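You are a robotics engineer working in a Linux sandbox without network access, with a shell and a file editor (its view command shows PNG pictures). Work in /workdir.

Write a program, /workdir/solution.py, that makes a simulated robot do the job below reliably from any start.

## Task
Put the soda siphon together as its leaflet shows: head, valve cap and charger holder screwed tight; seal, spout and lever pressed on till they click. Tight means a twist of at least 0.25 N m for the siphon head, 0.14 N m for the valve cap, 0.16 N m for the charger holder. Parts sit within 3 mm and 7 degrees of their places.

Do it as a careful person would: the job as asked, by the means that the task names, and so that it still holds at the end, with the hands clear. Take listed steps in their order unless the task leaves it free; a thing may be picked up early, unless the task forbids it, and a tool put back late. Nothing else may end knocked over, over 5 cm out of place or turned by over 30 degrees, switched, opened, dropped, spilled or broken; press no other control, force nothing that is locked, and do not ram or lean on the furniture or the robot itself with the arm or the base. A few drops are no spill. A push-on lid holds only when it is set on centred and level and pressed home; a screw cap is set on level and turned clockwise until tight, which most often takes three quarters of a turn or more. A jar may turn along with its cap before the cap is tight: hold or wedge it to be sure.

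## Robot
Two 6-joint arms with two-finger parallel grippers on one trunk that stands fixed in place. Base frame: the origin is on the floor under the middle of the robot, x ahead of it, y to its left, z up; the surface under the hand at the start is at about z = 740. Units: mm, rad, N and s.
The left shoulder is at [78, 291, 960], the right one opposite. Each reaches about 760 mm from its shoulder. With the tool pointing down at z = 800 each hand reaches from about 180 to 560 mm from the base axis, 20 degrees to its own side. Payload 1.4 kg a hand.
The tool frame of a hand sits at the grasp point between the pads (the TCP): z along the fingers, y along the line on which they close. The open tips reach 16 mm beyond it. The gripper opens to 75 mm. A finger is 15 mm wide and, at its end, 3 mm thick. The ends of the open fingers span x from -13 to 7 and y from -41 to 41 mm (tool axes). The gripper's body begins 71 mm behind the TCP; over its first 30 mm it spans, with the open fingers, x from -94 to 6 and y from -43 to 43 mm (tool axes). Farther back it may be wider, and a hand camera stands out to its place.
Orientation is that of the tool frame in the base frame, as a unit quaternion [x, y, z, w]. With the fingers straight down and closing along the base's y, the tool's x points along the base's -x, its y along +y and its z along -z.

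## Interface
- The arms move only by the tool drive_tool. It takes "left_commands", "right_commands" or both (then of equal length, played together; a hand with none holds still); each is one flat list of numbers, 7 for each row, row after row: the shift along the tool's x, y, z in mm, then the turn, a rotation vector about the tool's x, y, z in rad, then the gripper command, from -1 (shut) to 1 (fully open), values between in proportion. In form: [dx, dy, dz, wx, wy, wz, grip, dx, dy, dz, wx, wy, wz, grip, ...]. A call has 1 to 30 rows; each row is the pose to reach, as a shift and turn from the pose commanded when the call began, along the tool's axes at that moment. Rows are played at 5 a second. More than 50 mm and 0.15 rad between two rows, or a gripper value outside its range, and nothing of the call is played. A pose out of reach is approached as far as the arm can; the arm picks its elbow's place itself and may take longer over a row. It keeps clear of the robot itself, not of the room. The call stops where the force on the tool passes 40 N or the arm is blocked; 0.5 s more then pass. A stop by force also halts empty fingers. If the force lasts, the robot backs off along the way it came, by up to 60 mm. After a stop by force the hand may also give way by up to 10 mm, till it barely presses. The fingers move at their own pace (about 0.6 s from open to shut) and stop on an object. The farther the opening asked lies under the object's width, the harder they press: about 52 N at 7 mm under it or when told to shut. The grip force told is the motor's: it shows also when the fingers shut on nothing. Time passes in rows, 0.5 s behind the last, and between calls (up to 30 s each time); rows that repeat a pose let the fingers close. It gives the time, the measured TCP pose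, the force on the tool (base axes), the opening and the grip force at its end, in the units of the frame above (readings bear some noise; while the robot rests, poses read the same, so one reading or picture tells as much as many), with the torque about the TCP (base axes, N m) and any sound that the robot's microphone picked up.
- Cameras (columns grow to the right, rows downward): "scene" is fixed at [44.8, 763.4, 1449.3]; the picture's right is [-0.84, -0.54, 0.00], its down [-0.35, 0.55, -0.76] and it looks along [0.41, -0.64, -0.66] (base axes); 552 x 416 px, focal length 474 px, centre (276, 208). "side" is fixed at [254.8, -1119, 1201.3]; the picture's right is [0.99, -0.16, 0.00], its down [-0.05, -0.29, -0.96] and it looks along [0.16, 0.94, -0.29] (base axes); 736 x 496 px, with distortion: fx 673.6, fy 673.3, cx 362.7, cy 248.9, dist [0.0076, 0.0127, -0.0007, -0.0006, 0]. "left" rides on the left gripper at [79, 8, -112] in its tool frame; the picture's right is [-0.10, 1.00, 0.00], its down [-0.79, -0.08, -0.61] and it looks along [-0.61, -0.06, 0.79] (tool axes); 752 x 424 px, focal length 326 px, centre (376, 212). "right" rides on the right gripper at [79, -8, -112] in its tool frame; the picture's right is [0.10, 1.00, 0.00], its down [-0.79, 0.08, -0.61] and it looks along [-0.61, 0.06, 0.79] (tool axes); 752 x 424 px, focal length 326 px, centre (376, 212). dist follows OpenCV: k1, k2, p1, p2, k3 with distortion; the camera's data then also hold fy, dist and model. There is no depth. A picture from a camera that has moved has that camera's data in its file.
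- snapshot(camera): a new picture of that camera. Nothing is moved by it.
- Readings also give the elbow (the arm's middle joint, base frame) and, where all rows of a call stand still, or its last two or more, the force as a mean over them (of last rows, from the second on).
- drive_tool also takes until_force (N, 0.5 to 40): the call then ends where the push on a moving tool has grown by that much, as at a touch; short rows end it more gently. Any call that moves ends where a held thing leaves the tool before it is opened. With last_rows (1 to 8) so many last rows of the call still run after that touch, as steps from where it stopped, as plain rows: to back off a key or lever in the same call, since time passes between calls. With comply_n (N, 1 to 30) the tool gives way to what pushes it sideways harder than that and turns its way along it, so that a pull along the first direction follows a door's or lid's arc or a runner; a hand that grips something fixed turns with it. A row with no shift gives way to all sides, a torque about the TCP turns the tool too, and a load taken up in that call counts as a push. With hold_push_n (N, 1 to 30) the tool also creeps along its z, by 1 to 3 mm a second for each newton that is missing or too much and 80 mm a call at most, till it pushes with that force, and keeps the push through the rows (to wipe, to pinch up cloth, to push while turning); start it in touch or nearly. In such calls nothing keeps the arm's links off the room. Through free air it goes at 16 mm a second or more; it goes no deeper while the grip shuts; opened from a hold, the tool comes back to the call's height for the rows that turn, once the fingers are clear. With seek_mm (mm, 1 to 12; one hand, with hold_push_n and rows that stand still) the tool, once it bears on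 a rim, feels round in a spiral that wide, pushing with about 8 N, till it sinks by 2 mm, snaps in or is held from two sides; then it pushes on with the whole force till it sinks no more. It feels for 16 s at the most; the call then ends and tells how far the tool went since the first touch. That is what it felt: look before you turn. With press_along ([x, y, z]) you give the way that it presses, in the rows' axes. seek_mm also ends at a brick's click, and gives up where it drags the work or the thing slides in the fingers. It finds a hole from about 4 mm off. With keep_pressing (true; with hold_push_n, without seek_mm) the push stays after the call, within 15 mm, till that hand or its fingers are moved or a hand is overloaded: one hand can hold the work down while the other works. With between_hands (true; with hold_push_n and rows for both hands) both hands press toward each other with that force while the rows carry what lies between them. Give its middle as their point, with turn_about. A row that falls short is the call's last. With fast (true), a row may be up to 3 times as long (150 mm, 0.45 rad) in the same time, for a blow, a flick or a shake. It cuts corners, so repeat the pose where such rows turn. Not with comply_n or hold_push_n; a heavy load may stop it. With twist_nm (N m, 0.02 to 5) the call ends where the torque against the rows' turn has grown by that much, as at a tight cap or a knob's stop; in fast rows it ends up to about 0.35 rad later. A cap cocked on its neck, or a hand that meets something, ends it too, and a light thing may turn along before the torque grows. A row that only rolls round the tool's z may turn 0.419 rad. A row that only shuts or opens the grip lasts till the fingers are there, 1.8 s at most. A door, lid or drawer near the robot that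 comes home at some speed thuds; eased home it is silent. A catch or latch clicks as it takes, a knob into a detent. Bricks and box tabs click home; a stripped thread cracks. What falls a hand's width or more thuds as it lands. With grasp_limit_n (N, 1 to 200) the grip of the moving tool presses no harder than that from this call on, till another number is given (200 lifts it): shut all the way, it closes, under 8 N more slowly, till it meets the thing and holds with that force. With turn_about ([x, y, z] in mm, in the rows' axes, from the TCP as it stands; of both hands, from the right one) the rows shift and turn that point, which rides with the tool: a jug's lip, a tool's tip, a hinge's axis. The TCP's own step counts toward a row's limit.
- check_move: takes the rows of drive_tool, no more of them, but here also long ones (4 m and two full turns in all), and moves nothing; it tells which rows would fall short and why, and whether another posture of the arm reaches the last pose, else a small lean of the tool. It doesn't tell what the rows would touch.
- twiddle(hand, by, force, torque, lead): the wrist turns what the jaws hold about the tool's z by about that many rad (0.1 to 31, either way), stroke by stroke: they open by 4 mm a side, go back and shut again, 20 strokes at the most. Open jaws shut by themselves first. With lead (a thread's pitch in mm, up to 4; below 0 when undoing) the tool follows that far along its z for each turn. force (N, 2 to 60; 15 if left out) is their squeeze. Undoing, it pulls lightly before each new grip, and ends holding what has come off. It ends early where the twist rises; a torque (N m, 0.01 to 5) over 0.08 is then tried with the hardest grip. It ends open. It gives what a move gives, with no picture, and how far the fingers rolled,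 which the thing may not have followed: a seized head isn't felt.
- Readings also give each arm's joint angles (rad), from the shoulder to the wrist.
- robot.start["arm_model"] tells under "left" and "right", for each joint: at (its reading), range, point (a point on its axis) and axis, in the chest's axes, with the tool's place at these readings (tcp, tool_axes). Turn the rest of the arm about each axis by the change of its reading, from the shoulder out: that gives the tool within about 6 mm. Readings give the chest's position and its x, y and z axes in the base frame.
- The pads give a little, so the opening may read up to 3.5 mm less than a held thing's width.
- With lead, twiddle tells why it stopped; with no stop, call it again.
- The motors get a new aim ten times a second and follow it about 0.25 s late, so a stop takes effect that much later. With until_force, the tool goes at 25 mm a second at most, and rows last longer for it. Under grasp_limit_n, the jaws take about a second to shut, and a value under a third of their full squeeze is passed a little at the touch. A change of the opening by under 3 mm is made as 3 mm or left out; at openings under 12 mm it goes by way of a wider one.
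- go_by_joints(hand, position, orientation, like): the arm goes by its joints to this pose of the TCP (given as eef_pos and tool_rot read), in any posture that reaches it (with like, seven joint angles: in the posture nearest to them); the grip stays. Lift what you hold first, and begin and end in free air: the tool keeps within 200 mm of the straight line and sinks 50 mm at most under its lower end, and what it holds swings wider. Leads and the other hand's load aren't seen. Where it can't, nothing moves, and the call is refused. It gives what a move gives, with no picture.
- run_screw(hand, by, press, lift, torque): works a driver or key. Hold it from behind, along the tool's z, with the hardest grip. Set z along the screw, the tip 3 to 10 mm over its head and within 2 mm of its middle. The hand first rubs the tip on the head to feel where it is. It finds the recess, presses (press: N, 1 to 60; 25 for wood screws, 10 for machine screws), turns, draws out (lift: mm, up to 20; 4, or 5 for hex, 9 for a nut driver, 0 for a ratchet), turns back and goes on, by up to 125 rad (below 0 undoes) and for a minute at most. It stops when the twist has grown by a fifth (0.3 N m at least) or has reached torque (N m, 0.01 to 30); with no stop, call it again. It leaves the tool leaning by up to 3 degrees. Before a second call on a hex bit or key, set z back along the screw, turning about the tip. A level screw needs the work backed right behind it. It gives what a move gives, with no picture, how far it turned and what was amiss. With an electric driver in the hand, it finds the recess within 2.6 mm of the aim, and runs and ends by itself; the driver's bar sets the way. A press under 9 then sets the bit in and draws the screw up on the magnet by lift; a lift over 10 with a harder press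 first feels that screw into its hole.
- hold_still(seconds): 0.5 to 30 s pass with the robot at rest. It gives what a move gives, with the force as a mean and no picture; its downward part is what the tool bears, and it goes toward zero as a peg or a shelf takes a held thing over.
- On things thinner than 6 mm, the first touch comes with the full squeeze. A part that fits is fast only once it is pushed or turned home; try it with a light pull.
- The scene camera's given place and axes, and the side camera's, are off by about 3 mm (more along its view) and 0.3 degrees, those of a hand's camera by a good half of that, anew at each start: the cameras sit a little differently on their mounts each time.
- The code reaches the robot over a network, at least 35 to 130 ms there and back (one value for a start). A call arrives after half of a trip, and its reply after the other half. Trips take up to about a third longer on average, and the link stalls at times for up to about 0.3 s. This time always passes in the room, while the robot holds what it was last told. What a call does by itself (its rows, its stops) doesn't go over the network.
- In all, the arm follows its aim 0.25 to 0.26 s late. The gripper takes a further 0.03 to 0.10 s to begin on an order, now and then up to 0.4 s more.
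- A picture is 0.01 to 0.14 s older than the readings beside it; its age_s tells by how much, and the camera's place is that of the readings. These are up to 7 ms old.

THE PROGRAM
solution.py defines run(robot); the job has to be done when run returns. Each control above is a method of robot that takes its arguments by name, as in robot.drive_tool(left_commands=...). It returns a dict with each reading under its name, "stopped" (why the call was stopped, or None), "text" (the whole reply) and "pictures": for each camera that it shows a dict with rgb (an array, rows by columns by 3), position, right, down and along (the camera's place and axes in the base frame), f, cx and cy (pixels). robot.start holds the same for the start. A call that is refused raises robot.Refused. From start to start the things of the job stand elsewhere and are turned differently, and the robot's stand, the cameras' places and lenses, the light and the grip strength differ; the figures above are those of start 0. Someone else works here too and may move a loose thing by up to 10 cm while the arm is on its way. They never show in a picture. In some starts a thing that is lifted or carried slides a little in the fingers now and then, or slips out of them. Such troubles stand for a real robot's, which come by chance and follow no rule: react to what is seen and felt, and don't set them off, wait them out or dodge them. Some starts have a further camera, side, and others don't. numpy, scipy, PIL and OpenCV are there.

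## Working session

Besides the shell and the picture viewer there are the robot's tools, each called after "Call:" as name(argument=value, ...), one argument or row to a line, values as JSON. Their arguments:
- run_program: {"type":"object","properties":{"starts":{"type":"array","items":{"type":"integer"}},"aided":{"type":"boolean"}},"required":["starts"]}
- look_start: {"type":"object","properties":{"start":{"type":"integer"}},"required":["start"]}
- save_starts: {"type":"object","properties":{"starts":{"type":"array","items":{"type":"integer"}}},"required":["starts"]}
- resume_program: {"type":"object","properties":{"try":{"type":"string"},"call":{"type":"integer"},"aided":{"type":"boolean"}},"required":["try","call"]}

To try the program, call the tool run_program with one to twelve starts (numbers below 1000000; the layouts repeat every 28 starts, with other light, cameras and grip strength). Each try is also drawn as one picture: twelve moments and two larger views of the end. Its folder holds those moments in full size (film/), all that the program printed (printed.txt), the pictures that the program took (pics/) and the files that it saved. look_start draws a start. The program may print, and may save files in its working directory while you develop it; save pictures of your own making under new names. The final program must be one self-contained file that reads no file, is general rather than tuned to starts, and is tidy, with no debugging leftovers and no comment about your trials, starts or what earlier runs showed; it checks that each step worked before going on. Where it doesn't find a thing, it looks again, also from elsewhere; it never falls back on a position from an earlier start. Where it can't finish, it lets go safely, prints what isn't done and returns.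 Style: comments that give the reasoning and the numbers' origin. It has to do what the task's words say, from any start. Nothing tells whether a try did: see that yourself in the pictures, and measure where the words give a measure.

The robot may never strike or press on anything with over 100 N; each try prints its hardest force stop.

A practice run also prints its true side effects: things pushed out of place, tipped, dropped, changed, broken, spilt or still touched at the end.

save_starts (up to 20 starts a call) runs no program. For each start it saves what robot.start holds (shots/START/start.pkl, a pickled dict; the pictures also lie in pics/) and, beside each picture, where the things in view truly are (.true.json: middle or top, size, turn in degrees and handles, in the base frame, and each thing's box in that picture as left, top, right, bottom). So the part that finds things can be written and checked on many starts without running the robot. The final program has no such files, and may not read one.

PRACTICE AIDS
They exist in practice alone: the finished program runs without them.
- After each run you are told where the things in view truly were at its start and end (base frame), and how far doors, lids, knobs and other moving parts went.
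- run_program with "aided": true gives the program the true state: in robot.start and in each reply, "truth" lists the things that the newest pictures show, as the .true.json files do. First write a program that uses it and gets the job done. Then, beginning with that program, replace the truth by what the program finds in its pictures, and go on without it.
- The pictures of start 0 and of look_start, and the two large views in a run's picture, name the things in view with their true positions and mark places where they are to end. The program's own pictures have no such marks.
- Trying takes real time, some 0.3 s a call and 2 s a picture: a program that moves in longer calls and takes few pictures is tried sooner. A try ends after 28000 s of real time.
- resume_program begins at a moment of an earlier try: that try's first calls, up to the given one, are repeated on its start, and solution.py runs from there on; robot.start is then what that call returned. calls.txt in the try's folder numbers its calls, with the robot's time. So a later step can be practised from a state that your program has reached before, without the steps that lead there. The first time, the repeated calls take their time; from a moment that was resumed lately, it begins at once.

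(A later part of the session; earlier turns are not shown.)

```bash
cd /workdir; ls; wc -l src/*.py tools/*.py
```

```text
pics
runs
shots
solution.py
src
start0
tools
view
   265 src/a_geometry.py
    84 src/b_parts.py
   141 src/c_arm.py
   137 src/d_belief.py
   218 src/e_pictures.py
   235 src/f_sight.py
   198 src/g_motion.py
   326 src/h_plans.py
   343 src/i_skills.py
   199 src/j_fasten.py
   116 src/k_job.py
    94 src/z_debug.py
    72 tools/base0.py
    11 tools/build.py
    67 tools/cal1.py
    46 tools/cal2.py
     6 tools/cal3.py
    21 tools/crops.py
    20 tools/e1.py
    13 tools/e2.py
     9 tools/e3.py
    20 tools/e4.py
     7 tools/ed.py
    27 tools/exp_body.py
    15 tools/exp_survey.py
    16 tools/exp_track.py
    30 tools/fake.py
    56 tools/fit0.py
    61 tools/fit1.py
    44 tools/fitfinger.py
    21 tools/fitk.py
    13 tools/geo.py
    40 tools/kin.py
    19 tools/kin_probe.py
    15 tools/lay.py
     3 tools/lay2.py
    11 tools/lib.py
    19 tools/ov.py
    10 tools/ovs.py
    27 tools/pshapes.py
    12 tools/rect.py
    45 tools/refit.py
    13 tools/refit1.py
    16 tools/sheet.py
    21 tools/stiff.py
     9 tools/stiff2.py
    16 tools/t_find.py
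    16 tools/t_plan.py
    65 tools/t_track.py
     7 tools/truth.py
  3295 total
```

```bash
cd /workdir; cat src/a_geometry.py src/b_parts.py
```

```text
import functools
import itertools
import math
from dataclasses import dataclass

import cv2
import numpy as np
from scipy.sparse.csgraph import dijkstra
from scipy.spatial import ConvexHull, cKDTree
from scipy.spatial.transform import Rotation


# ---------------------------------------------------------------------------
# Poses: 4 x 4 matrices, in mm
# ---------------------------------------------------------------------------

UP = np.array([0.0, 0.0, 1.0])
TABLE = 740.0  # height of the table, from the task


def unit(v):
    return v / np.linalg.norm(v, axis=-1, keepdims=True)


def rot(vector):
    """Rotation matrix of a rotation vector."""
    return cv2.Rodrigues(np.asarray(vector, float))[0]


def rotvec(R):
    return cv2.Rodrigues(np.ascontiguousarray(R[:3, :3]))[0].ravel()


def pose(p=(0, 0, 0), R=None):
    T = np.eye(4)
    T[:3, 3] = p
    if R is not None:
        T[:3, :3] = R[:3, :3]
    return T


def turn(axis, degrees):
    """A turn about the x, y or z axis, as a pose."""
    c, s = math.cos(math.radians(degrees)), math.sin(math.radians(degrees))
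    i, j = {"x": (1, 2), "y": (2, 0), "z": (0, 1)}[axis]
    T = np.eye(4)
    T[i, i], T[i, j], T[j, i], T[j, j] = c, -s, s, c
    return T


def shift(x=0.0, y=0.0, z=0.0):
    return pose((x, y, z))


def inv(T):
    return pose(-T[:3, :3].T @ T[:3, 3], T[:3, :3].T)


def apply(T, points):
    return np.asarray(points, float) @ T[:3, :3].T + T[:3, 3]


def nudge(T, d):
    """T shifted by d[:3] and turned about its own origin by d[3:], in the outer axes."""
    return pose(T[:3, 3] + d[:3], rot(d[3:]) @ T[:3, :3])


def gap(A, B):
    """The six numbers d for which nudge(A, d) is B."""
    return np.r_[B[:3, 3] - A[:3, 3], rotvec(B[:3, :3] @ A[:3, :3].T)]


def adjoint(T):
    """Carries a twist (shift, turn) given in the frame T to one about the outer origin."""
    (x, y, z), R = T[:3, 3], T[:3, :3]
    A = np.zeros((6, 6))
    A[:3, :3] = A[3:, 3:] = R
    A[:3, 3:] = np.array([[0, -z, y], [z, 0, -x], [-y, x, 0]]) @ R
    return A


def moved(T, twist):
    """T moved by a twist given in its own frame."""
    return T @ pose(twist[:3], rot(twist[3:]))


def blend(A, B, share):
    return nudge(A, gap(A, B) * share)


def angle(u, v):
    """Degrees between two directions."""
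    return math.degrees(math.atan2(np.linalg.norm(np.cross(u, v)), np.dot(u, v)))


def swing(u, v):
    """The least rotation that takes direction u to direction v."""
    axis = np.cross(u, v)
    if np.linalg.norm(axis) < 1e-9:
        axis = np.cross(u, (0.6, 0.8, 0.0) if abs(u[2]) > 0.5 else UP)
    return rot(unit(axis) * math.radians(angle(u, v)))


def heading(v):
    return math.degrees(math.atan2(v[1], v[0]))


def wrap(degrees):
    return (degrees + 180) % 360 - 180


# ---------------------------------------------------------------------------
# Shapes: unions of turned profiles and convex blocks
# ---------------------------------------------------------------------------

class Lathe:
    """A profile of (radius, height) corners turned about an axis; it runs from below, outward, up."""

    def __init__(self, colour, profile, at=(0, 0, 0), axis=UP, creases=True):
        self.colour, self.profile = colour, np.array(profile, float)
        self.frame = pose(at, swing(UP, unit(np.array(axis, float))))
        self.size = math.hypot(2 * self.profile[:, 0].max(), np.ptp(self.profile[:, 1]))
        step = np.diff(self.profile, axis=0)
        slope = np.arctan2(step[:, 1], step[:, 0])
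        bend = np.abs(wrap(np.degrees(slope - np.roll(slope, 1))))
        # Corners that bend by under 50 degrees are shaded smoothly and show only in the outline.
        self.rings = [(*c, step[i - 1], step[i], creases and bend[i] > 50)
                      for i, c in enumerate(self.profile[:-1]) if c[0] > 0]

    def cast(self, eye, rays):
        """Distance along each ray to the first of the cone faces."""
        eye = (eye - self.frame[:3, 3]) @ self.frame[:3, :3]
        rays = rays @ self.frame[:3, :3]
        (r0, z0), (dr, dz) = self.profile[:-1].T, np.diff(self.profile, axis=0).T
        oo, od, rise = eye[:2] @ eye[:2], (rays[:, :2] @ eye[:2])[:, None], rays[:, 2:]
        dd = 1 - rise ** 2
        a, b = dz * r0 + dr * (eye[2] - z0), dr * rise
        best = np.full(len(rays), np.inf)
        with np.errstate(invalid="ignore", divide="ignore"):
            root = np.abs(dz) * np.sqrt(dz ** 2 * (od ** 2 - dd * oo) + dd * a * a - 2 * a * b * od + b * b * oo)
            for sign in (-1, 1):
                t = (a * b - dz ** 2 * od + sign * root) / (dz ** 2 * dd - b * b)
                r, z = np.sqrt(oo + t * (2 * od + t * dd)) - r0, eye[2] + t * rise - z0
                along = (r * dr + z * dz) / (dr ** 2 + dz ** 2)
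                hit = (t > 0) & (along >= 0) & (along <= 1) & (np.abs(r * dz - z * dr) < 0.01)
                best = np.minimum(best, np.where(hit, t, np.inf).min(axis=1))
        return best

    def edges(self, eye, step):
        """Points and tangents of the rings and of the outline as seen from the eye."""
        eye = (eye - self.frame[:3, 3]) @ self.frame[:3, :3]
        found = [np.zeros((6, 0))]
        for r, z, before, after, crease in self.rings:
            count = min(max(int(2 * np.pi * r / step), 8), 72)
            a = np.arange(count) * (2 * np.pi / count)
            c, s = np.cos(a), np.sin(a)
            out, up = eye[0] * c + eye[1] * s - r, eye[2] - z
            outline = (before[1] * out - before[0] * up) * (after[1] * out - after[0] * up) < 0
            found.append(np.array([r * c, r * s, 0 * a + z, -s, c, 0 * a])[:, outline | crease])
        for (r0, z0), (dr, dz) in zip(self.profile, np.diff(self.profile, axis=0)):
            reach, a, length = dz * math.hypot(eye[0], eye[1]), dz * r0 + dr * (eye[2] - z0), math.hypot(dr, dz)
            if reach > abs(a):
                count = min(max(int(length / step), 1), 40)
                share = (np.arange(count) + 0.5) / count
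                for sign in (-1, 1):
                    at = math.atan2(eye[1], eye[0]) + sign * math.acos(a / reach)
                    c, s, r, one = math.cos(at), math.sin(at), r0 + share * dr, np.full(count, 1 / length)
                    found.append(np.array([r * c, r * s, z0 + share * dz, dr * c * one, dr * s * one, dz * one]))
        found = np.hstack(found).T
        return apply(self.frame, found[:, :3]), found[:, 3:] @ self.frame[:3, :3].T

    def skin(self, step):
        """Points all over the surface, at most a step apart."""
        points = []
        for a, b in zip(self.profile, self.profile[1:]):
            for r, z in np.linspace(a, b, int(np.linalg.norm(b - a) / step) + 1, endpoint=False):
                at = np.linspace(0, 2 * np.pi, int(2 * np.pi * r / step) + 3, endpoint=False)
                points.append(np.c_[r * np.cos(at), r * np.sin(at), 0 * at + z])
        return apply(self.frame, np.vstack(points))


class Block:
    """The convex hull of some corners."""

    def __init__(self, colour, corners):
        hull = ConvexHull(np.array(corners, float))
        self.colour, self.corners, self.facets = colour, hull.points, hull.simplices
        self.planes, self.size = np.unique(hull.equations.round(5), axis=0), np.linalg.norm(np.ptp(hull.points, axis=0))
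        sides = [(hull.points[np.delete(facet, k)], hull.equations[[i, j]])
                 for i, facet in enumerate(hull.simplices) for k, j in enumerate(hull.neighbors[i])
                 if i < j and hull.equations[i, :3] @ hull.equations[j, :3] < 0.9999]
        self.ends, self.faces = (np.array(column) for column in zip(*sides))

    def cast(self, eye, rays):
        facing = rays @ self.planes[:, :3].T
        with np.errstate(invalid="ignore", divide="ignore"):
            t = -(self.planes @ np.r_[eye, 1]) / facing
        enter, leave = np.where(facing < 0, t, 0).max(axis=1), np.where(facing >= 0, t, np.inf).min(axis=1)
        return np.where((enter > 0) & (enter <= leave), enter, np.inf)

    def edges(self, eye, step):
        outline = (self.faces[..., :3] @ eye + self.faces[..., 3]).prod(axis=1) < 0
        sharp = self.faces[..., :3].prod(axis=1).sum(axis=1) < 0.6
        starts, ways = self.ends[:, 0], self.ends[:, 1] - self.ends[:, 0]
        counts = np.minimum(np.linalg.norm(ways, axis=1) / step, 40).astype(int) * (outline | sharp)
        side = np.repeat(np.arange(len(counts)), counts)
        share = (np.arange(len(side)) - (np.cumsum(counts) - counts)[side] + 0.5) / counts[side]
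        return starts[side] + share[:, None] * ways[side], unit(ways[side])

    def skin(self, step):
        points = []
        for a, b, c in self.corners[self.facets]:
            n = int(max(np.linalg.norm(b - a), np.linalg.norm(c - a), np.linalg.norm(c - b)) / step) + 1
            i, j = np.triu_indices(n + 1)
            points.append(a + i[:, None] / n * (b - a) + (n - j)[:, None] / n * (c - a))
        return np.vstack(points)


def box(colour, x, y, z):
    return Block(colour, [(a, b, c) for a in x for b in y for c in z])


def ring(colour, inner, outer, low, high, at=(0, 0, 0)):
    return Lathe(colour, [(inner, low), (outer, low), (outer, high), (inner, high)] + [(inner, low)] * int(inner > 0), at)


def thinned(points, step):
    """One point of each cell of a grid."""
    return points[np.unique(np.floor(points / step), axis=0, return_index=True)[1]]


class Shape:
    def __init__(self, *solids, step=5.0):
        self.solids = solids
        points = np.vstack([s.skin(step) for s in solids])
        self.skin = np.vstack([thinned(points, step * 0.7), thinned(points[ConvexHull(points).vertices], step * 0.4)])
        self.middle = (points.min(axis=0) + points.max(axis=0)) / 2
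        self.radius = np.linalg.norm(self.skin - self.middle, axis=1).max() + 1

    def cast(self, T, eye, rays):
        """For rays from the eye to this shape at pose T: the distance to it, and its colour there."""
        eye, rays = (eye - T[:3, 3]) @ T[:3, :3], rays @ T[:3, :3]
        depth, colour = np.full(len(rays), np.inf), np.zeros(len(rays), int)
        to = self.middle - eye
        near = np.flatnonzero(to @ to - np.maximum(rays @ to, 0) ** 2 < self.radius ** 2)
        if len(near):
            t = np.array([s.cast(eye, rays[near]) for s in self.solids])
            depth[near] = t.min(axis=0)
            colour[near] = np.array([s.colour for s in self.solids])[t.argmin(axis=0)] * np.isfinite(depth[near])
        return depth, colour

    def edges(self, T, eye, step):
        """Edge points and tangents in the shape's own frame, hidden ones included; sparser on large solids."""
        found = [s.edges((eye - T[:3, 3]) @ T[:3, :3], max(step, s.size / 36)) for s in self.solids]
        return np.vstack([p for p, _ in found]), np.vstack([t for _, t in found])


def cast(bodies, eye, rays):
    """Distance and colour of the nearest of some (shape, pose) bodies along each ray."""
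    depth, colour = np.full(len(rays), np.inf), np.zeros(len(rays), int)
    for shape, T in bodies:
        d, c = shape.cast(T, eye, rays)
        colour = np.where(d < depth, c, colour)
        depth = np.minimum(d, depth)
    return depth, colour


# ---------------------------------------------------------------------------
# The parts. Each is drawn upright as it is fitted, its origin at the middle of its lower end.
# Sizes (mm) were measured by fitting these outlines to close pictures from several sides.
# ---------------------------------------------------------------------------

NOTHING, BLUE, RED, ORANGE, YELLOW, BRASS, GREEN, BLACK, WHITE, SLATE, METAL, THREAD, WOOD, PAPER, ROBOT = range(15)


def tube(colour, radius, a, b):
    """A round rod from a to b."""
    length = math.dist(a, b)
    return Lathe(colour, [(0, 0), (radius, 0), (radius, length), (0, length)], a, np.subtract(b, a), creases=False)


def head_arm(degrees, length, half_width, rounding):
    """One of the three flat arms of the head, with rounded corners at its end."""
    plan = [(10, half_width)] + [(length - rounding * (1 - math.cos(a)), half_width - rounding * (1 - math.sin(a)))
                                 for a in np.radians([0, 30, 60, 90])]
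    corners = [(x, side * y, z) for x, y in plan for side in (-1, 1) for z in (27.2, 37.95)]
    return Block(GREEN, apply(turn("z", degrees), corners))


def head_pin(at):
    return Lathe(BRASS, [(0, 38), (3.8, 38), (3.8, 47.5), (2.8, 50), (0, 50)], at)


INLET, SPOUT_PIN, LEVER_PIN = (51.2, 0, 0), (-37.9, 0, 0), (0, 32.5, 0)
SPOUT_PATH = [(0, 0, 20), (0, 0, 26.2), (4.9, 0, 31.8), (29, 0, 32.6), (47, 0, 7.9)]

SHAPES = {
    "bottle": Shape(ring(BLACK, 0, 44.5, 0, 12),
                    Lathe(METAL, [(0, 1), (43.7, 1), *[(17 + 26.7 * math.cos(a), 122 + 36 * math.sin(a))
                                                       for a in np.radians(range(0, 91, 15))], (0, 158)], creases=False),
                    ring(METAL, 12.8, 17.1, 158, 171), ring(THREAD, 12.8, 17.1, 171, 185), step=7),
    "collar": Shape(ring(BLUE, 18.6, 28, 0, 9)),
    "sleeve": Shape(Lathe(WHITE, [(8.8, 0), (12.3, 0), (12.3, 55.9), (17.4, 55.9), (17.4, 59), (8.8, 59), (8.8, 0)])),
    "riser": Shape(Lathe(YELLOW, [(0, 0), (3.9, 0), (3.9, 158), (8.2, 169.7), (15.8, 169.7), (15.8, 172.9),
                                  (4, 172.9), (4, 180), (0, 180)])),
    "gasket": Shape(ring(RED, 5.8, 17, 0, 6)),
    "head": Shape(Lathe(GREEN, [(0, 26), (18, 26), (18, 0), (23.2, 0), (23.2, 38), (0, 38)]),
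                  ring(BRASS, 6.7, 11.2, 38, 62), ring(BRASS, 9.9, 13.4, 38, 47.2, INLET),
                  head_pin(SPOUT_PIN), head_pin(LEVER_PIN),
                  head_arm(0, 64.3, 13.9, 7), head_arm(180, 48.6, 11.3, 5), head_arm(90, 40.7, 8.6, 6), step=4),
    "piston": Shape(Lathe(BRASS, [(0, 0), (6.3, 0), (6.3, 6.7), (2.4, 6.7), (2.4, 33), (1.8, 36), (0, 36)]), step=3),
    "spring": Shape(ring(METAL, 4.5, 5.8, 0, 13), step=3),
    "cap": Shape(Lathe(BLACK, [(12, 0), (16, 0), (16, 15), (3.3, 15), (3.3, 12.5), (12, 12.5), (12, 0)]), step=4),
    "spout": Shape(Lathe(METAL, [(0, 14), (4, 14), (4, 0), (7.7, 0), (7.7, 20), (0, 20)]),
                   *[tube(METAL, 4.2, a, b) for a, b in zip(SPOUT_PATH, SPOUT_PATH[1:])], step=4),
    "seal": Shape(ring(ORANGE, 4.3, 9.5, 0, 9.7), step=3),
    "charger": Shape(Lathe(SLATE, [(0, 0), (4.3, 0), (4.3, 9.6), (8.8, 17.5), (8.8, 55.6), (7.1, 61.2), (4, 64),
                                   (0, 64)]), step=4),
    "holder": Shape(Lathe(GREEN, [(0, 69), (11.2, 68.9), (11.2, 12), (14.2, 11.9), (14.2, 0), (17.3, 0), (17.3, 12.3),
                                  (14.8, 12.4), (14.8, 68), (10, 73), (0, 73)])),
    "lever": Shape(Lathe(BLACK, [(0, 14), (4, 14), (4, 0), (7.9, 0), (7.9, 44), (0, 44)]),
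                   Block(BLACK, [(x, side * w, z + rise) for x, w, rise in ((0, 6.8, 0), (73, 10.1, 1.6), (77, 6.1, 1.6))
                                 for side in (-1, 1) for z in (37.5, 43.7)]), step=4),
    # Not parts, but in the way: the draining block, and the A3 leaflet that leans back by 27 degrees.
    "block": Shape(box(WOOD, (-90, 90), (-28, 28), (0, 38)), step=8),
    "leaflet": Shape(Block(PAPER, [(x + d, y, z) for x, z in ((0, 0), (134, 265)) for d in (0, 2) for y in (-210, 210)]),
                     step=14),
}

ROUND = set(SHAPES) - {"head", "spout", "lever", "block", "leaflet"}

# How each may rest on the table, as its turn about its x axis; the usual way first. The odd angles
# are those of a part lying on its wide end and its narrow one.
RESTS = {
    "bottle": [0], "collar": [0], "sleeve": [0, 84.8, 180], "riser": [86], "gasket": [0], "head": [0],
    "piston": [0, 98.4], "spring": [0, 90], "cap": [0, 180, 90], "spout": [92, -92], "seal": [0, 90],
    "charger": [0, 90], "holder": [92.6, 0], "lever": [90, -90], "block": [0], "leaflet": [0],
}

# The rests in which a part may be set down on its way: it stays put, and can be taken up again.
SETTLED = {name: RESTS[name] if name in ("spout", "lever") else RESTS[name][:1] for name in RESTS} | {
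    "sleeve": [0, 84.8], "charger": [90], "holder": [92.6, 0], "cap": [0, 90], "piston": [0, 98.4]}


def resting(name, tilt, x, y, degrees):
    """The pose of a thing on the table with its middle over (x, y)."""
    T = turn("z", degrees) @ turn("x", tilt)
    middle = apply(T, SHAPES[name].middle)
    return shift(x - middle[0], y - middle[1], TABLE - apply(T, SHAPES[name].skin)[:, 2].min()) @ T
```

```bash
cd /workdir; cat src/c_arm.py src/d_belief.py
```

```text
# ---------------------------------------------------------------------------
# The arms. Link lengths and joint ranges are those of robot.start["arm_model"].
# ---------------------------------------------------------------------------

SIDE = {"left": 1, "right": -1}
OTHER = {"left": "right", "right": "left"}
UPPER_ARM, FOREARM, FOREARM_BEND, WRIST = 264.0, math.hypot(245, 60), math.atan2(60, 245), 74.0
WRIST_TO_TCP = np.array([44.0, 0.0, 166.3])
JOINT_LOW = np.array([-2.583, -1.536, 0.035, -1.536, 0.035, -2.059])
JOINT_HIGH = np.array([3.019, 2.059, 3.054, 1.536, 3.107, 2.059])
DOWN = np.diag([-1.0, 1.0, -1.0, 1.0])  # fingers straight down, camera on the robot's side
OPEN = 75.0


def shoulder(hand):
    return np.array([60.0, 300.0 * SIDE[hand], 960.0])


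def chain(hand, q):
    """The tool's pose, and a point and the axis of each joint."""
    side = SIDE[hand]
    q1, q2, q3, q4, q5, q6 = np.degrees(q)
    one = pose(shoulder(hand)) @ turn("z", -side * q1)
    two = one @ shift(x=20) @ turn("y", q2)
    three = two @ shift(z=UPPER_ARM) @ turn("y", q3 - 90)
    four = three @ shift(245, 0, 60) @ turn("y", q4 - 90)
    five = four @ shift(z=-WRIST) @ turn("x", side * (q5 - 90))
    points = np.array([T[:3, 3] for T in (one, two, three, four, five, five)])
    axes = np.array([-side * UP, one[:3, 1], one[:3, 1], one[:3, 1], side * four[:3, 0], side * five[:3, 2]])
    return five @ turn("z", side * q6) @ DOWN @ pose(WRIST_TO_TCP), points, axes


def joints(hand, T):
    """The joint angles for a tool pose, or for an array of them. Out of reach, the elbow passes its limit."""
    side = SIDE[hand]
    x, y, z = np.moveaxis(T[..., :3, 3] - T[..., :3, :3] @ WRIST_TO_TCP - shoulder(hand), -1, 0)
    bearing = np.arctan2(y, x)
    c, s, M = np.cos(bearing), np.sin(bearing), np.moveaxis(T @ DOWN, (-2, -1), (0, 1))
    ahead, across = c * M[0] + s * M[1], c * M[1] - s * M[0]
    pitch, lean = np.arctan2(ahead[2], M[2, 2]), np.arcsin(np.clip(-across[2], -1, 1))
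    out, up = np.hypot(x, y) - 20 + WRIST * np.sin(pitch), z + WRIST * np.cos(pitch)
    cosine = (out ** 2 + up ** 2 - UPPER_ARM ** 2 - FOREARM ** 2) / (2 * UPPER_ARM * FOREARM)
    elbow = np.arccos(np.clip(cosine, -1, 1)) - 2 * np.maximum(cosine - 1, 0)
    q2 = np.arctan2(out, up) - np.arctan2(FOREARM * np.sin(elbow), UPPER_ARM + FOREARM * np.cos(elbow))
    q3 = elbow + FOREARM_BEND
    return np.stack([-side * bearing, q2, q3, pitch - q2 - q3 + np.pi, np.pi / 2 + side * lean,
                     side * np.arctan2(across[0], across[1])], axis=-1)


def leeway(q):
    """How far (rad) a posture is from a joint's limit or from the straight arm; below zero beyond."""
    return np.minimum(np.minimum(q - JOINT_LOW, JOINT_HIGH - q).min(axis=-1), (q[..., 2] - FOREARM_BEND) / 2)


# N m per rad by which each joint is commanded beyond where it stands, measured by pressing on the table.
# The two large joints are set lower than that, for what the links give besides.
STIFFNESS = np.array([400, 260, 220, 14, 12.5, 9])


def leading(hand, T, force):
    """The pose to command so that the fingertips, held at T, push with a force."""
    if not force.any():
        return T
    q = joints(hand, T)
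    _, points, axes = chain(hand, q)
    return chain(hand, q + np.cross(axes, apply(T, (0, 0, 12)) - points) @ force / 1000 / STIFFNESS)[0]


# One sigma of each joint's offset (rad), and of the shoulder's place (mm) and tilt (rad).
OFFSETS, SHOULDER_ERROR = np.array([0.01, 0.012, 0.02, 0.03, 0.03, 0.03]), np.array([7, 2, 2, 0.003, 0.01, 0.003])
# The joints give under the gripper's weight by about so many rad for each 100 mm of its lever, give or take half.
SAG, SAG_TERMS = np.array([0, 0.0025, 0.003, 0.012, 0.012, 0.012]), slice(30, 36)


def error_terms(hand, q):
    """The ways in which the tool may truly lie off its reading: twists about the base origin, one sigma each.

    The sizes come from comparing pictures with readings in many postures: every joint has an offset
    of 1 to 2 degrees and a smaller share that grows with its angle, the wrist sags under the
    gripper, and the shoulder may sit up to a centimetre off.
    """
    T, points, axes = chain(hand, q)
    spins = np.hstack([np.cross(points, axes), axes])
    swung = q - (0, 0.5, 1.5, 0.8, 1.57, 0)
    weight = np.cross(apply(T, (-30, 0, -100)) - points, -UP) / 100
    sag = (weight * axes).sum(axis=1)
    factors = [OFFSETS, 0.008 * np.sin(swung), 0.008 * (1 - np.cos(swung)), 0.002 * np.sin(2 * swung),
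               sag * SAG / 2]
    terms = [spins * f[:, None] for f in factors]
    terms.insert(1, adjoint(pose(shoulder(hand))).T * SHOULDER_ERROR[:, None])
    terms.append(adjoint(T).T * np.array([1, 1, 1, 0.002, 0.002, 0.002])[:, None])
    return np.vstack(terms).T


def camera_mount(hand):
    """Where the hand's camera sits in the tool frame, from the task."""
    s = SIDE[hand]
    right, along = unit(np.array([-0.0965 * s, 0.9953, 0.0008 * s])), unit(np.array([-0.6096, -0.0598 * s, 0.7905]))
    down = unit(np.cross(along, right))
    return pose((79.3, 8 * s, -112.2), np.c_[np.cross(down, along), down, along])


# A finger's sections as (z, x of its back, thickness), measured in pictures; its front lies at x = 6.
FINGER_SECTIONS = [(16, -3.4, 1.9), (8.8, -11.7, 3.8), (-12.3, -26.6, 7.5), (-38, -43.9, 18.3), (-54, -64, 25),
                   (-71, -94, 25)]


def finger_blocks(side):
    def section(z, back, thick):
        return [(6, 0, z), (6, side * thick, z), (back, 0, z), (back, side * min(thick, 3), z)]
    return [Block(ROBOT, section(*a) + section(*b)) for a, b in zip(FINGER_SECTIONS, FINGER_SECTIONS[1:])]


def palm_solids(hand):
    """The gripper's body, its motors, and the camera on its stalk, as the other hand's camera shows them."""
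    return [box(ROBOT, (-100, 8), (-48, 48), (-92, -68)), ring(ROBOT, 0, 31, -200, -92, (-44, 0, 0)),
            box(ROBOT, (-14, 75), (-12, 12), (-130, -120)),
            Block(ROBOT, apply(camera_mount(hand), box(ROBOT, (-15, 15), (-15, 15), (-28, -1)).corners))]


FINGERS = {side: Shape(*finger_blocks(side), step=3) for side in (-1, 1)}
FINGERTIPS = {side: Shape(*finger_blocks(side)[:3]) for side in (-1, 1)}
PALMS = {hand: Shape(*palm_solids(hand), step=10) for hand in SIDE}

# The plate that carries the arms, the mast and the shoulders, as check_move feels them.
TRUNK = Shape(box(ROBOT, (-20, 150), (-460, 460), (780, 848)), box(ROBOT, (-20, 45), (-70, 70), (848, 1400)),
              *[ring(ROBOT, 0, 50, 848, 1000, shoulder(hand) * (1, 1, 0)) for hand in SIDE], step=14)


def gripper(hand, T, opening):
    """The (shape, pose) bodies of a hand."""
    return [(FINGERS[side], T @ shift(y=side * opening / 2)) for side in (-1, 1)] + [(PALMS[hand], T)]


def limbs(hand, q):
    """Middles and radii of balls that cover the forearm, the wrist and the motor that stands out from it."""
    _, points, axes = chain(hand, q)
    return (np.vstack([np.linspace(points[2], points[3], 7), points[4] + np.outer((0, 40, 75), SIDE[hand] * axes[4])]),
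            np.r_[np.linspace(75, 42, 7), 40, 42, 44])


# ---------------------------------------------------------------------------
# What is known: one Kalman filter over the errors of both arms and the poses of all things
# ---------------------------------------------------------------------------

def sigmas(mm, degrees):
    """Six standard deviations of a twist, from one or three each for shift and turn."""
    return np.r_[np.broadcast_to(mm, 3), np.radians(np.broadcast_to(degrees, 3))]


# What error_terms leaves unexplained: about a millimetre, alike in postures within half a radian.
DRIFT, DRIFT_SPAN = sigmas(0.9, 0.2), 0.8


class Belief:
    """A tree of frames. Each hangs on a parent (None is the table) and has six error states, a twist in itself.

    Every picture ties a camera to the things it shows, so the arms' errors are learnt as the job goes
    on, and the pose of a held part against its seat ends up far better known than either alone.
    """

    def __init__(self):
        self.parent, self.local, self.index = {}, {}, {}
        self.read, self.q, self.terms, self.errors = {}, {}, {}, {}
        self.P = np.zeros((0, 0))
        for hand in SIDE:
            count = error_terms(hand, JOINT_LOW).shape[1]
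            self.errors[hand] = np.zeros(count)
            self.errors[hand][SAG_TERMS] = 2
            self.reserve(hand + " arm", np.eye(count))
            self.add(hand, hand + " arm", pose(), np.diag(DRIFT ** 2))
            self.add(hand + " eye", hand, camera_mount(hand), np.diag(sigmas(1.7, 0.2) ** 2))

    def reserve(self, name, spread):
        if name not in self.index:
            self.index[name] = slice(len(self.P), len(self.P) + len(spread))
            self.P = np.pad(self.P, (0, len(spread)))
        own = self.index[name]
        self.P[own, :] = self.P[:, own] = 0
        self.P[own, own] = spread

    def add(self, name, parent, local, spread):
        self.parent[name], self.local[name] = parent, local
        self.reserve(name, spread)

    def forget(self, name):
        self.parent.pop(name, None)

    def things(self):
        return [name for name in self.parent if name in SHAPES]

    def root(self, name):
        """The hand that carries a thing, or the lowest thing of its stack."""
        while name not in SIDE and self.parent[name]:
            name = self.parent[name]
        return name

    def note(self, hand, T, q):
        """Takes in a reading of an arm."""
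        if hand in self.q:
            keep, own = math.exp(-np.linalg.norm(q - self.q[hand]) / DRIFT_SPAN), self.index[hand]
            self.local[hand] = blend(pose(), self.local[hand], keep)
            self.P[own, :] *= keep
            self.P[:, own] *= keep
            self.P[own, own] += np.diag(DRIFT ** 2) * (1 - keep ** 2)
        self.read[hand], self.q[hand], self.terms[hand] = T, q, error_terms(hand, q)

    def corrected(self, hand, T, terms):
        shift_, turn_ = np.split(terms @ self.errors[hand], 2)
        return nudge(T, np.r_[shift_ + np.cross(turn_, T[:3, 3]), turn_])

    def reading_for(self, hand, goal):
        """What the arm will read when its tool truly is at the goal."""
        T = goal
        for _ in range(3):
            true = self.corrected(hand, T, error_terms(hand, joints(hand, T))) @ self.local[hand]
            T = nudge(T, gap(true, goal))
        return T

    def posture(self, hand, T):
        """Nearly the joint angles for one true pose or many: only the two largest kinds of error are allowed for."""
        errors = self.errors[hand]
        return joints(hand, pose(-errors[6:9] * SHOULDER_ERROR[:3]) @ T) - errors[:6] * OFFSETS

    def pose(self, name):
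        if name is None:
            return pose()
        if name.endswith(" arm"):
            hand = name.split()[0]
            return self.corrected(hand, self.read[hand], self.terms[hand])
        return self.pose(self.parent[name]) @ self.local[name]

    def jacobian(self, name):
        """From the error states to the frame's twist about the base origin."""
        J = np.zeros((6, len(self.P)))
        while name and not name.endswith(" arm"):
            J[:, self.index[name]] = adjoint(self.pose(name))
            name = self.parent[name]
        if name:
            J[:, self.index[name]] = self.terms[name.split()[0]]
        return J

    def relative(self, name, other, frame=None):
        """From the error states to a frame's twist against another, told in the given frame or its own."""
        return adjoint(inv(self.pose(name) if frame is None else frame)) @ (self.jacobian(name) - self.jacobian(other))

    def spread(self, name, other, frame=None):
        H = self.relative(name, other, frame)
        return H @ self.P @ H.T

    def learn(self, H, information, pull):
        """Takes in a measurement of H times the errors, given as its information matrix and vector."""
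        PH = self.P @ H.T
        gain = PH @ np.linalg.inv(np.eye(len(H)) + information @ H @ PH)
        self.P -= gain @ information @ PH.T
        self.P = (self.P + self.P.T) / 2
        change = gain @ pull
        for name in self.parent:
            self.local[name] = moved(self.local[name], change[self.index[name]])
        for hand in SIDE:
            self.errors[hand] += change[self.index[hand + " arm"]]

    def loosen(self, name, noise, frame=None):
        """Admits that a frame may have moved, by six sigmas told in the given frame or its own."""
        A = np.eye(6) if frame is None else adjoint(inv(self.pose(name)) @ frame)
        self.P[self.index[name], self.index[name]] += A @ np.diag(noise ** 2) @ A.T

    def hang(self, name, parent, T, frame, kept, noise):
        """Hangs a thing on a new parent at pose T. Its errors along the kept axes of a frame stay, the others end."""
        rows = adjoint(inv(T) @ frame) @ np.diag(kept) @ self.relative(name, parent, frame)
        own, across = self.index[name], rows @ self.P
        itself = across @ rows.T
        self.P[own, :], self.P[:, own] = across, across.T
        self.P[own, own] = itself
        self.parent[name], self.local[name] = parent, inv(self.pose(parent)) @ T
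        self.loosen(name, noise, frame)
```

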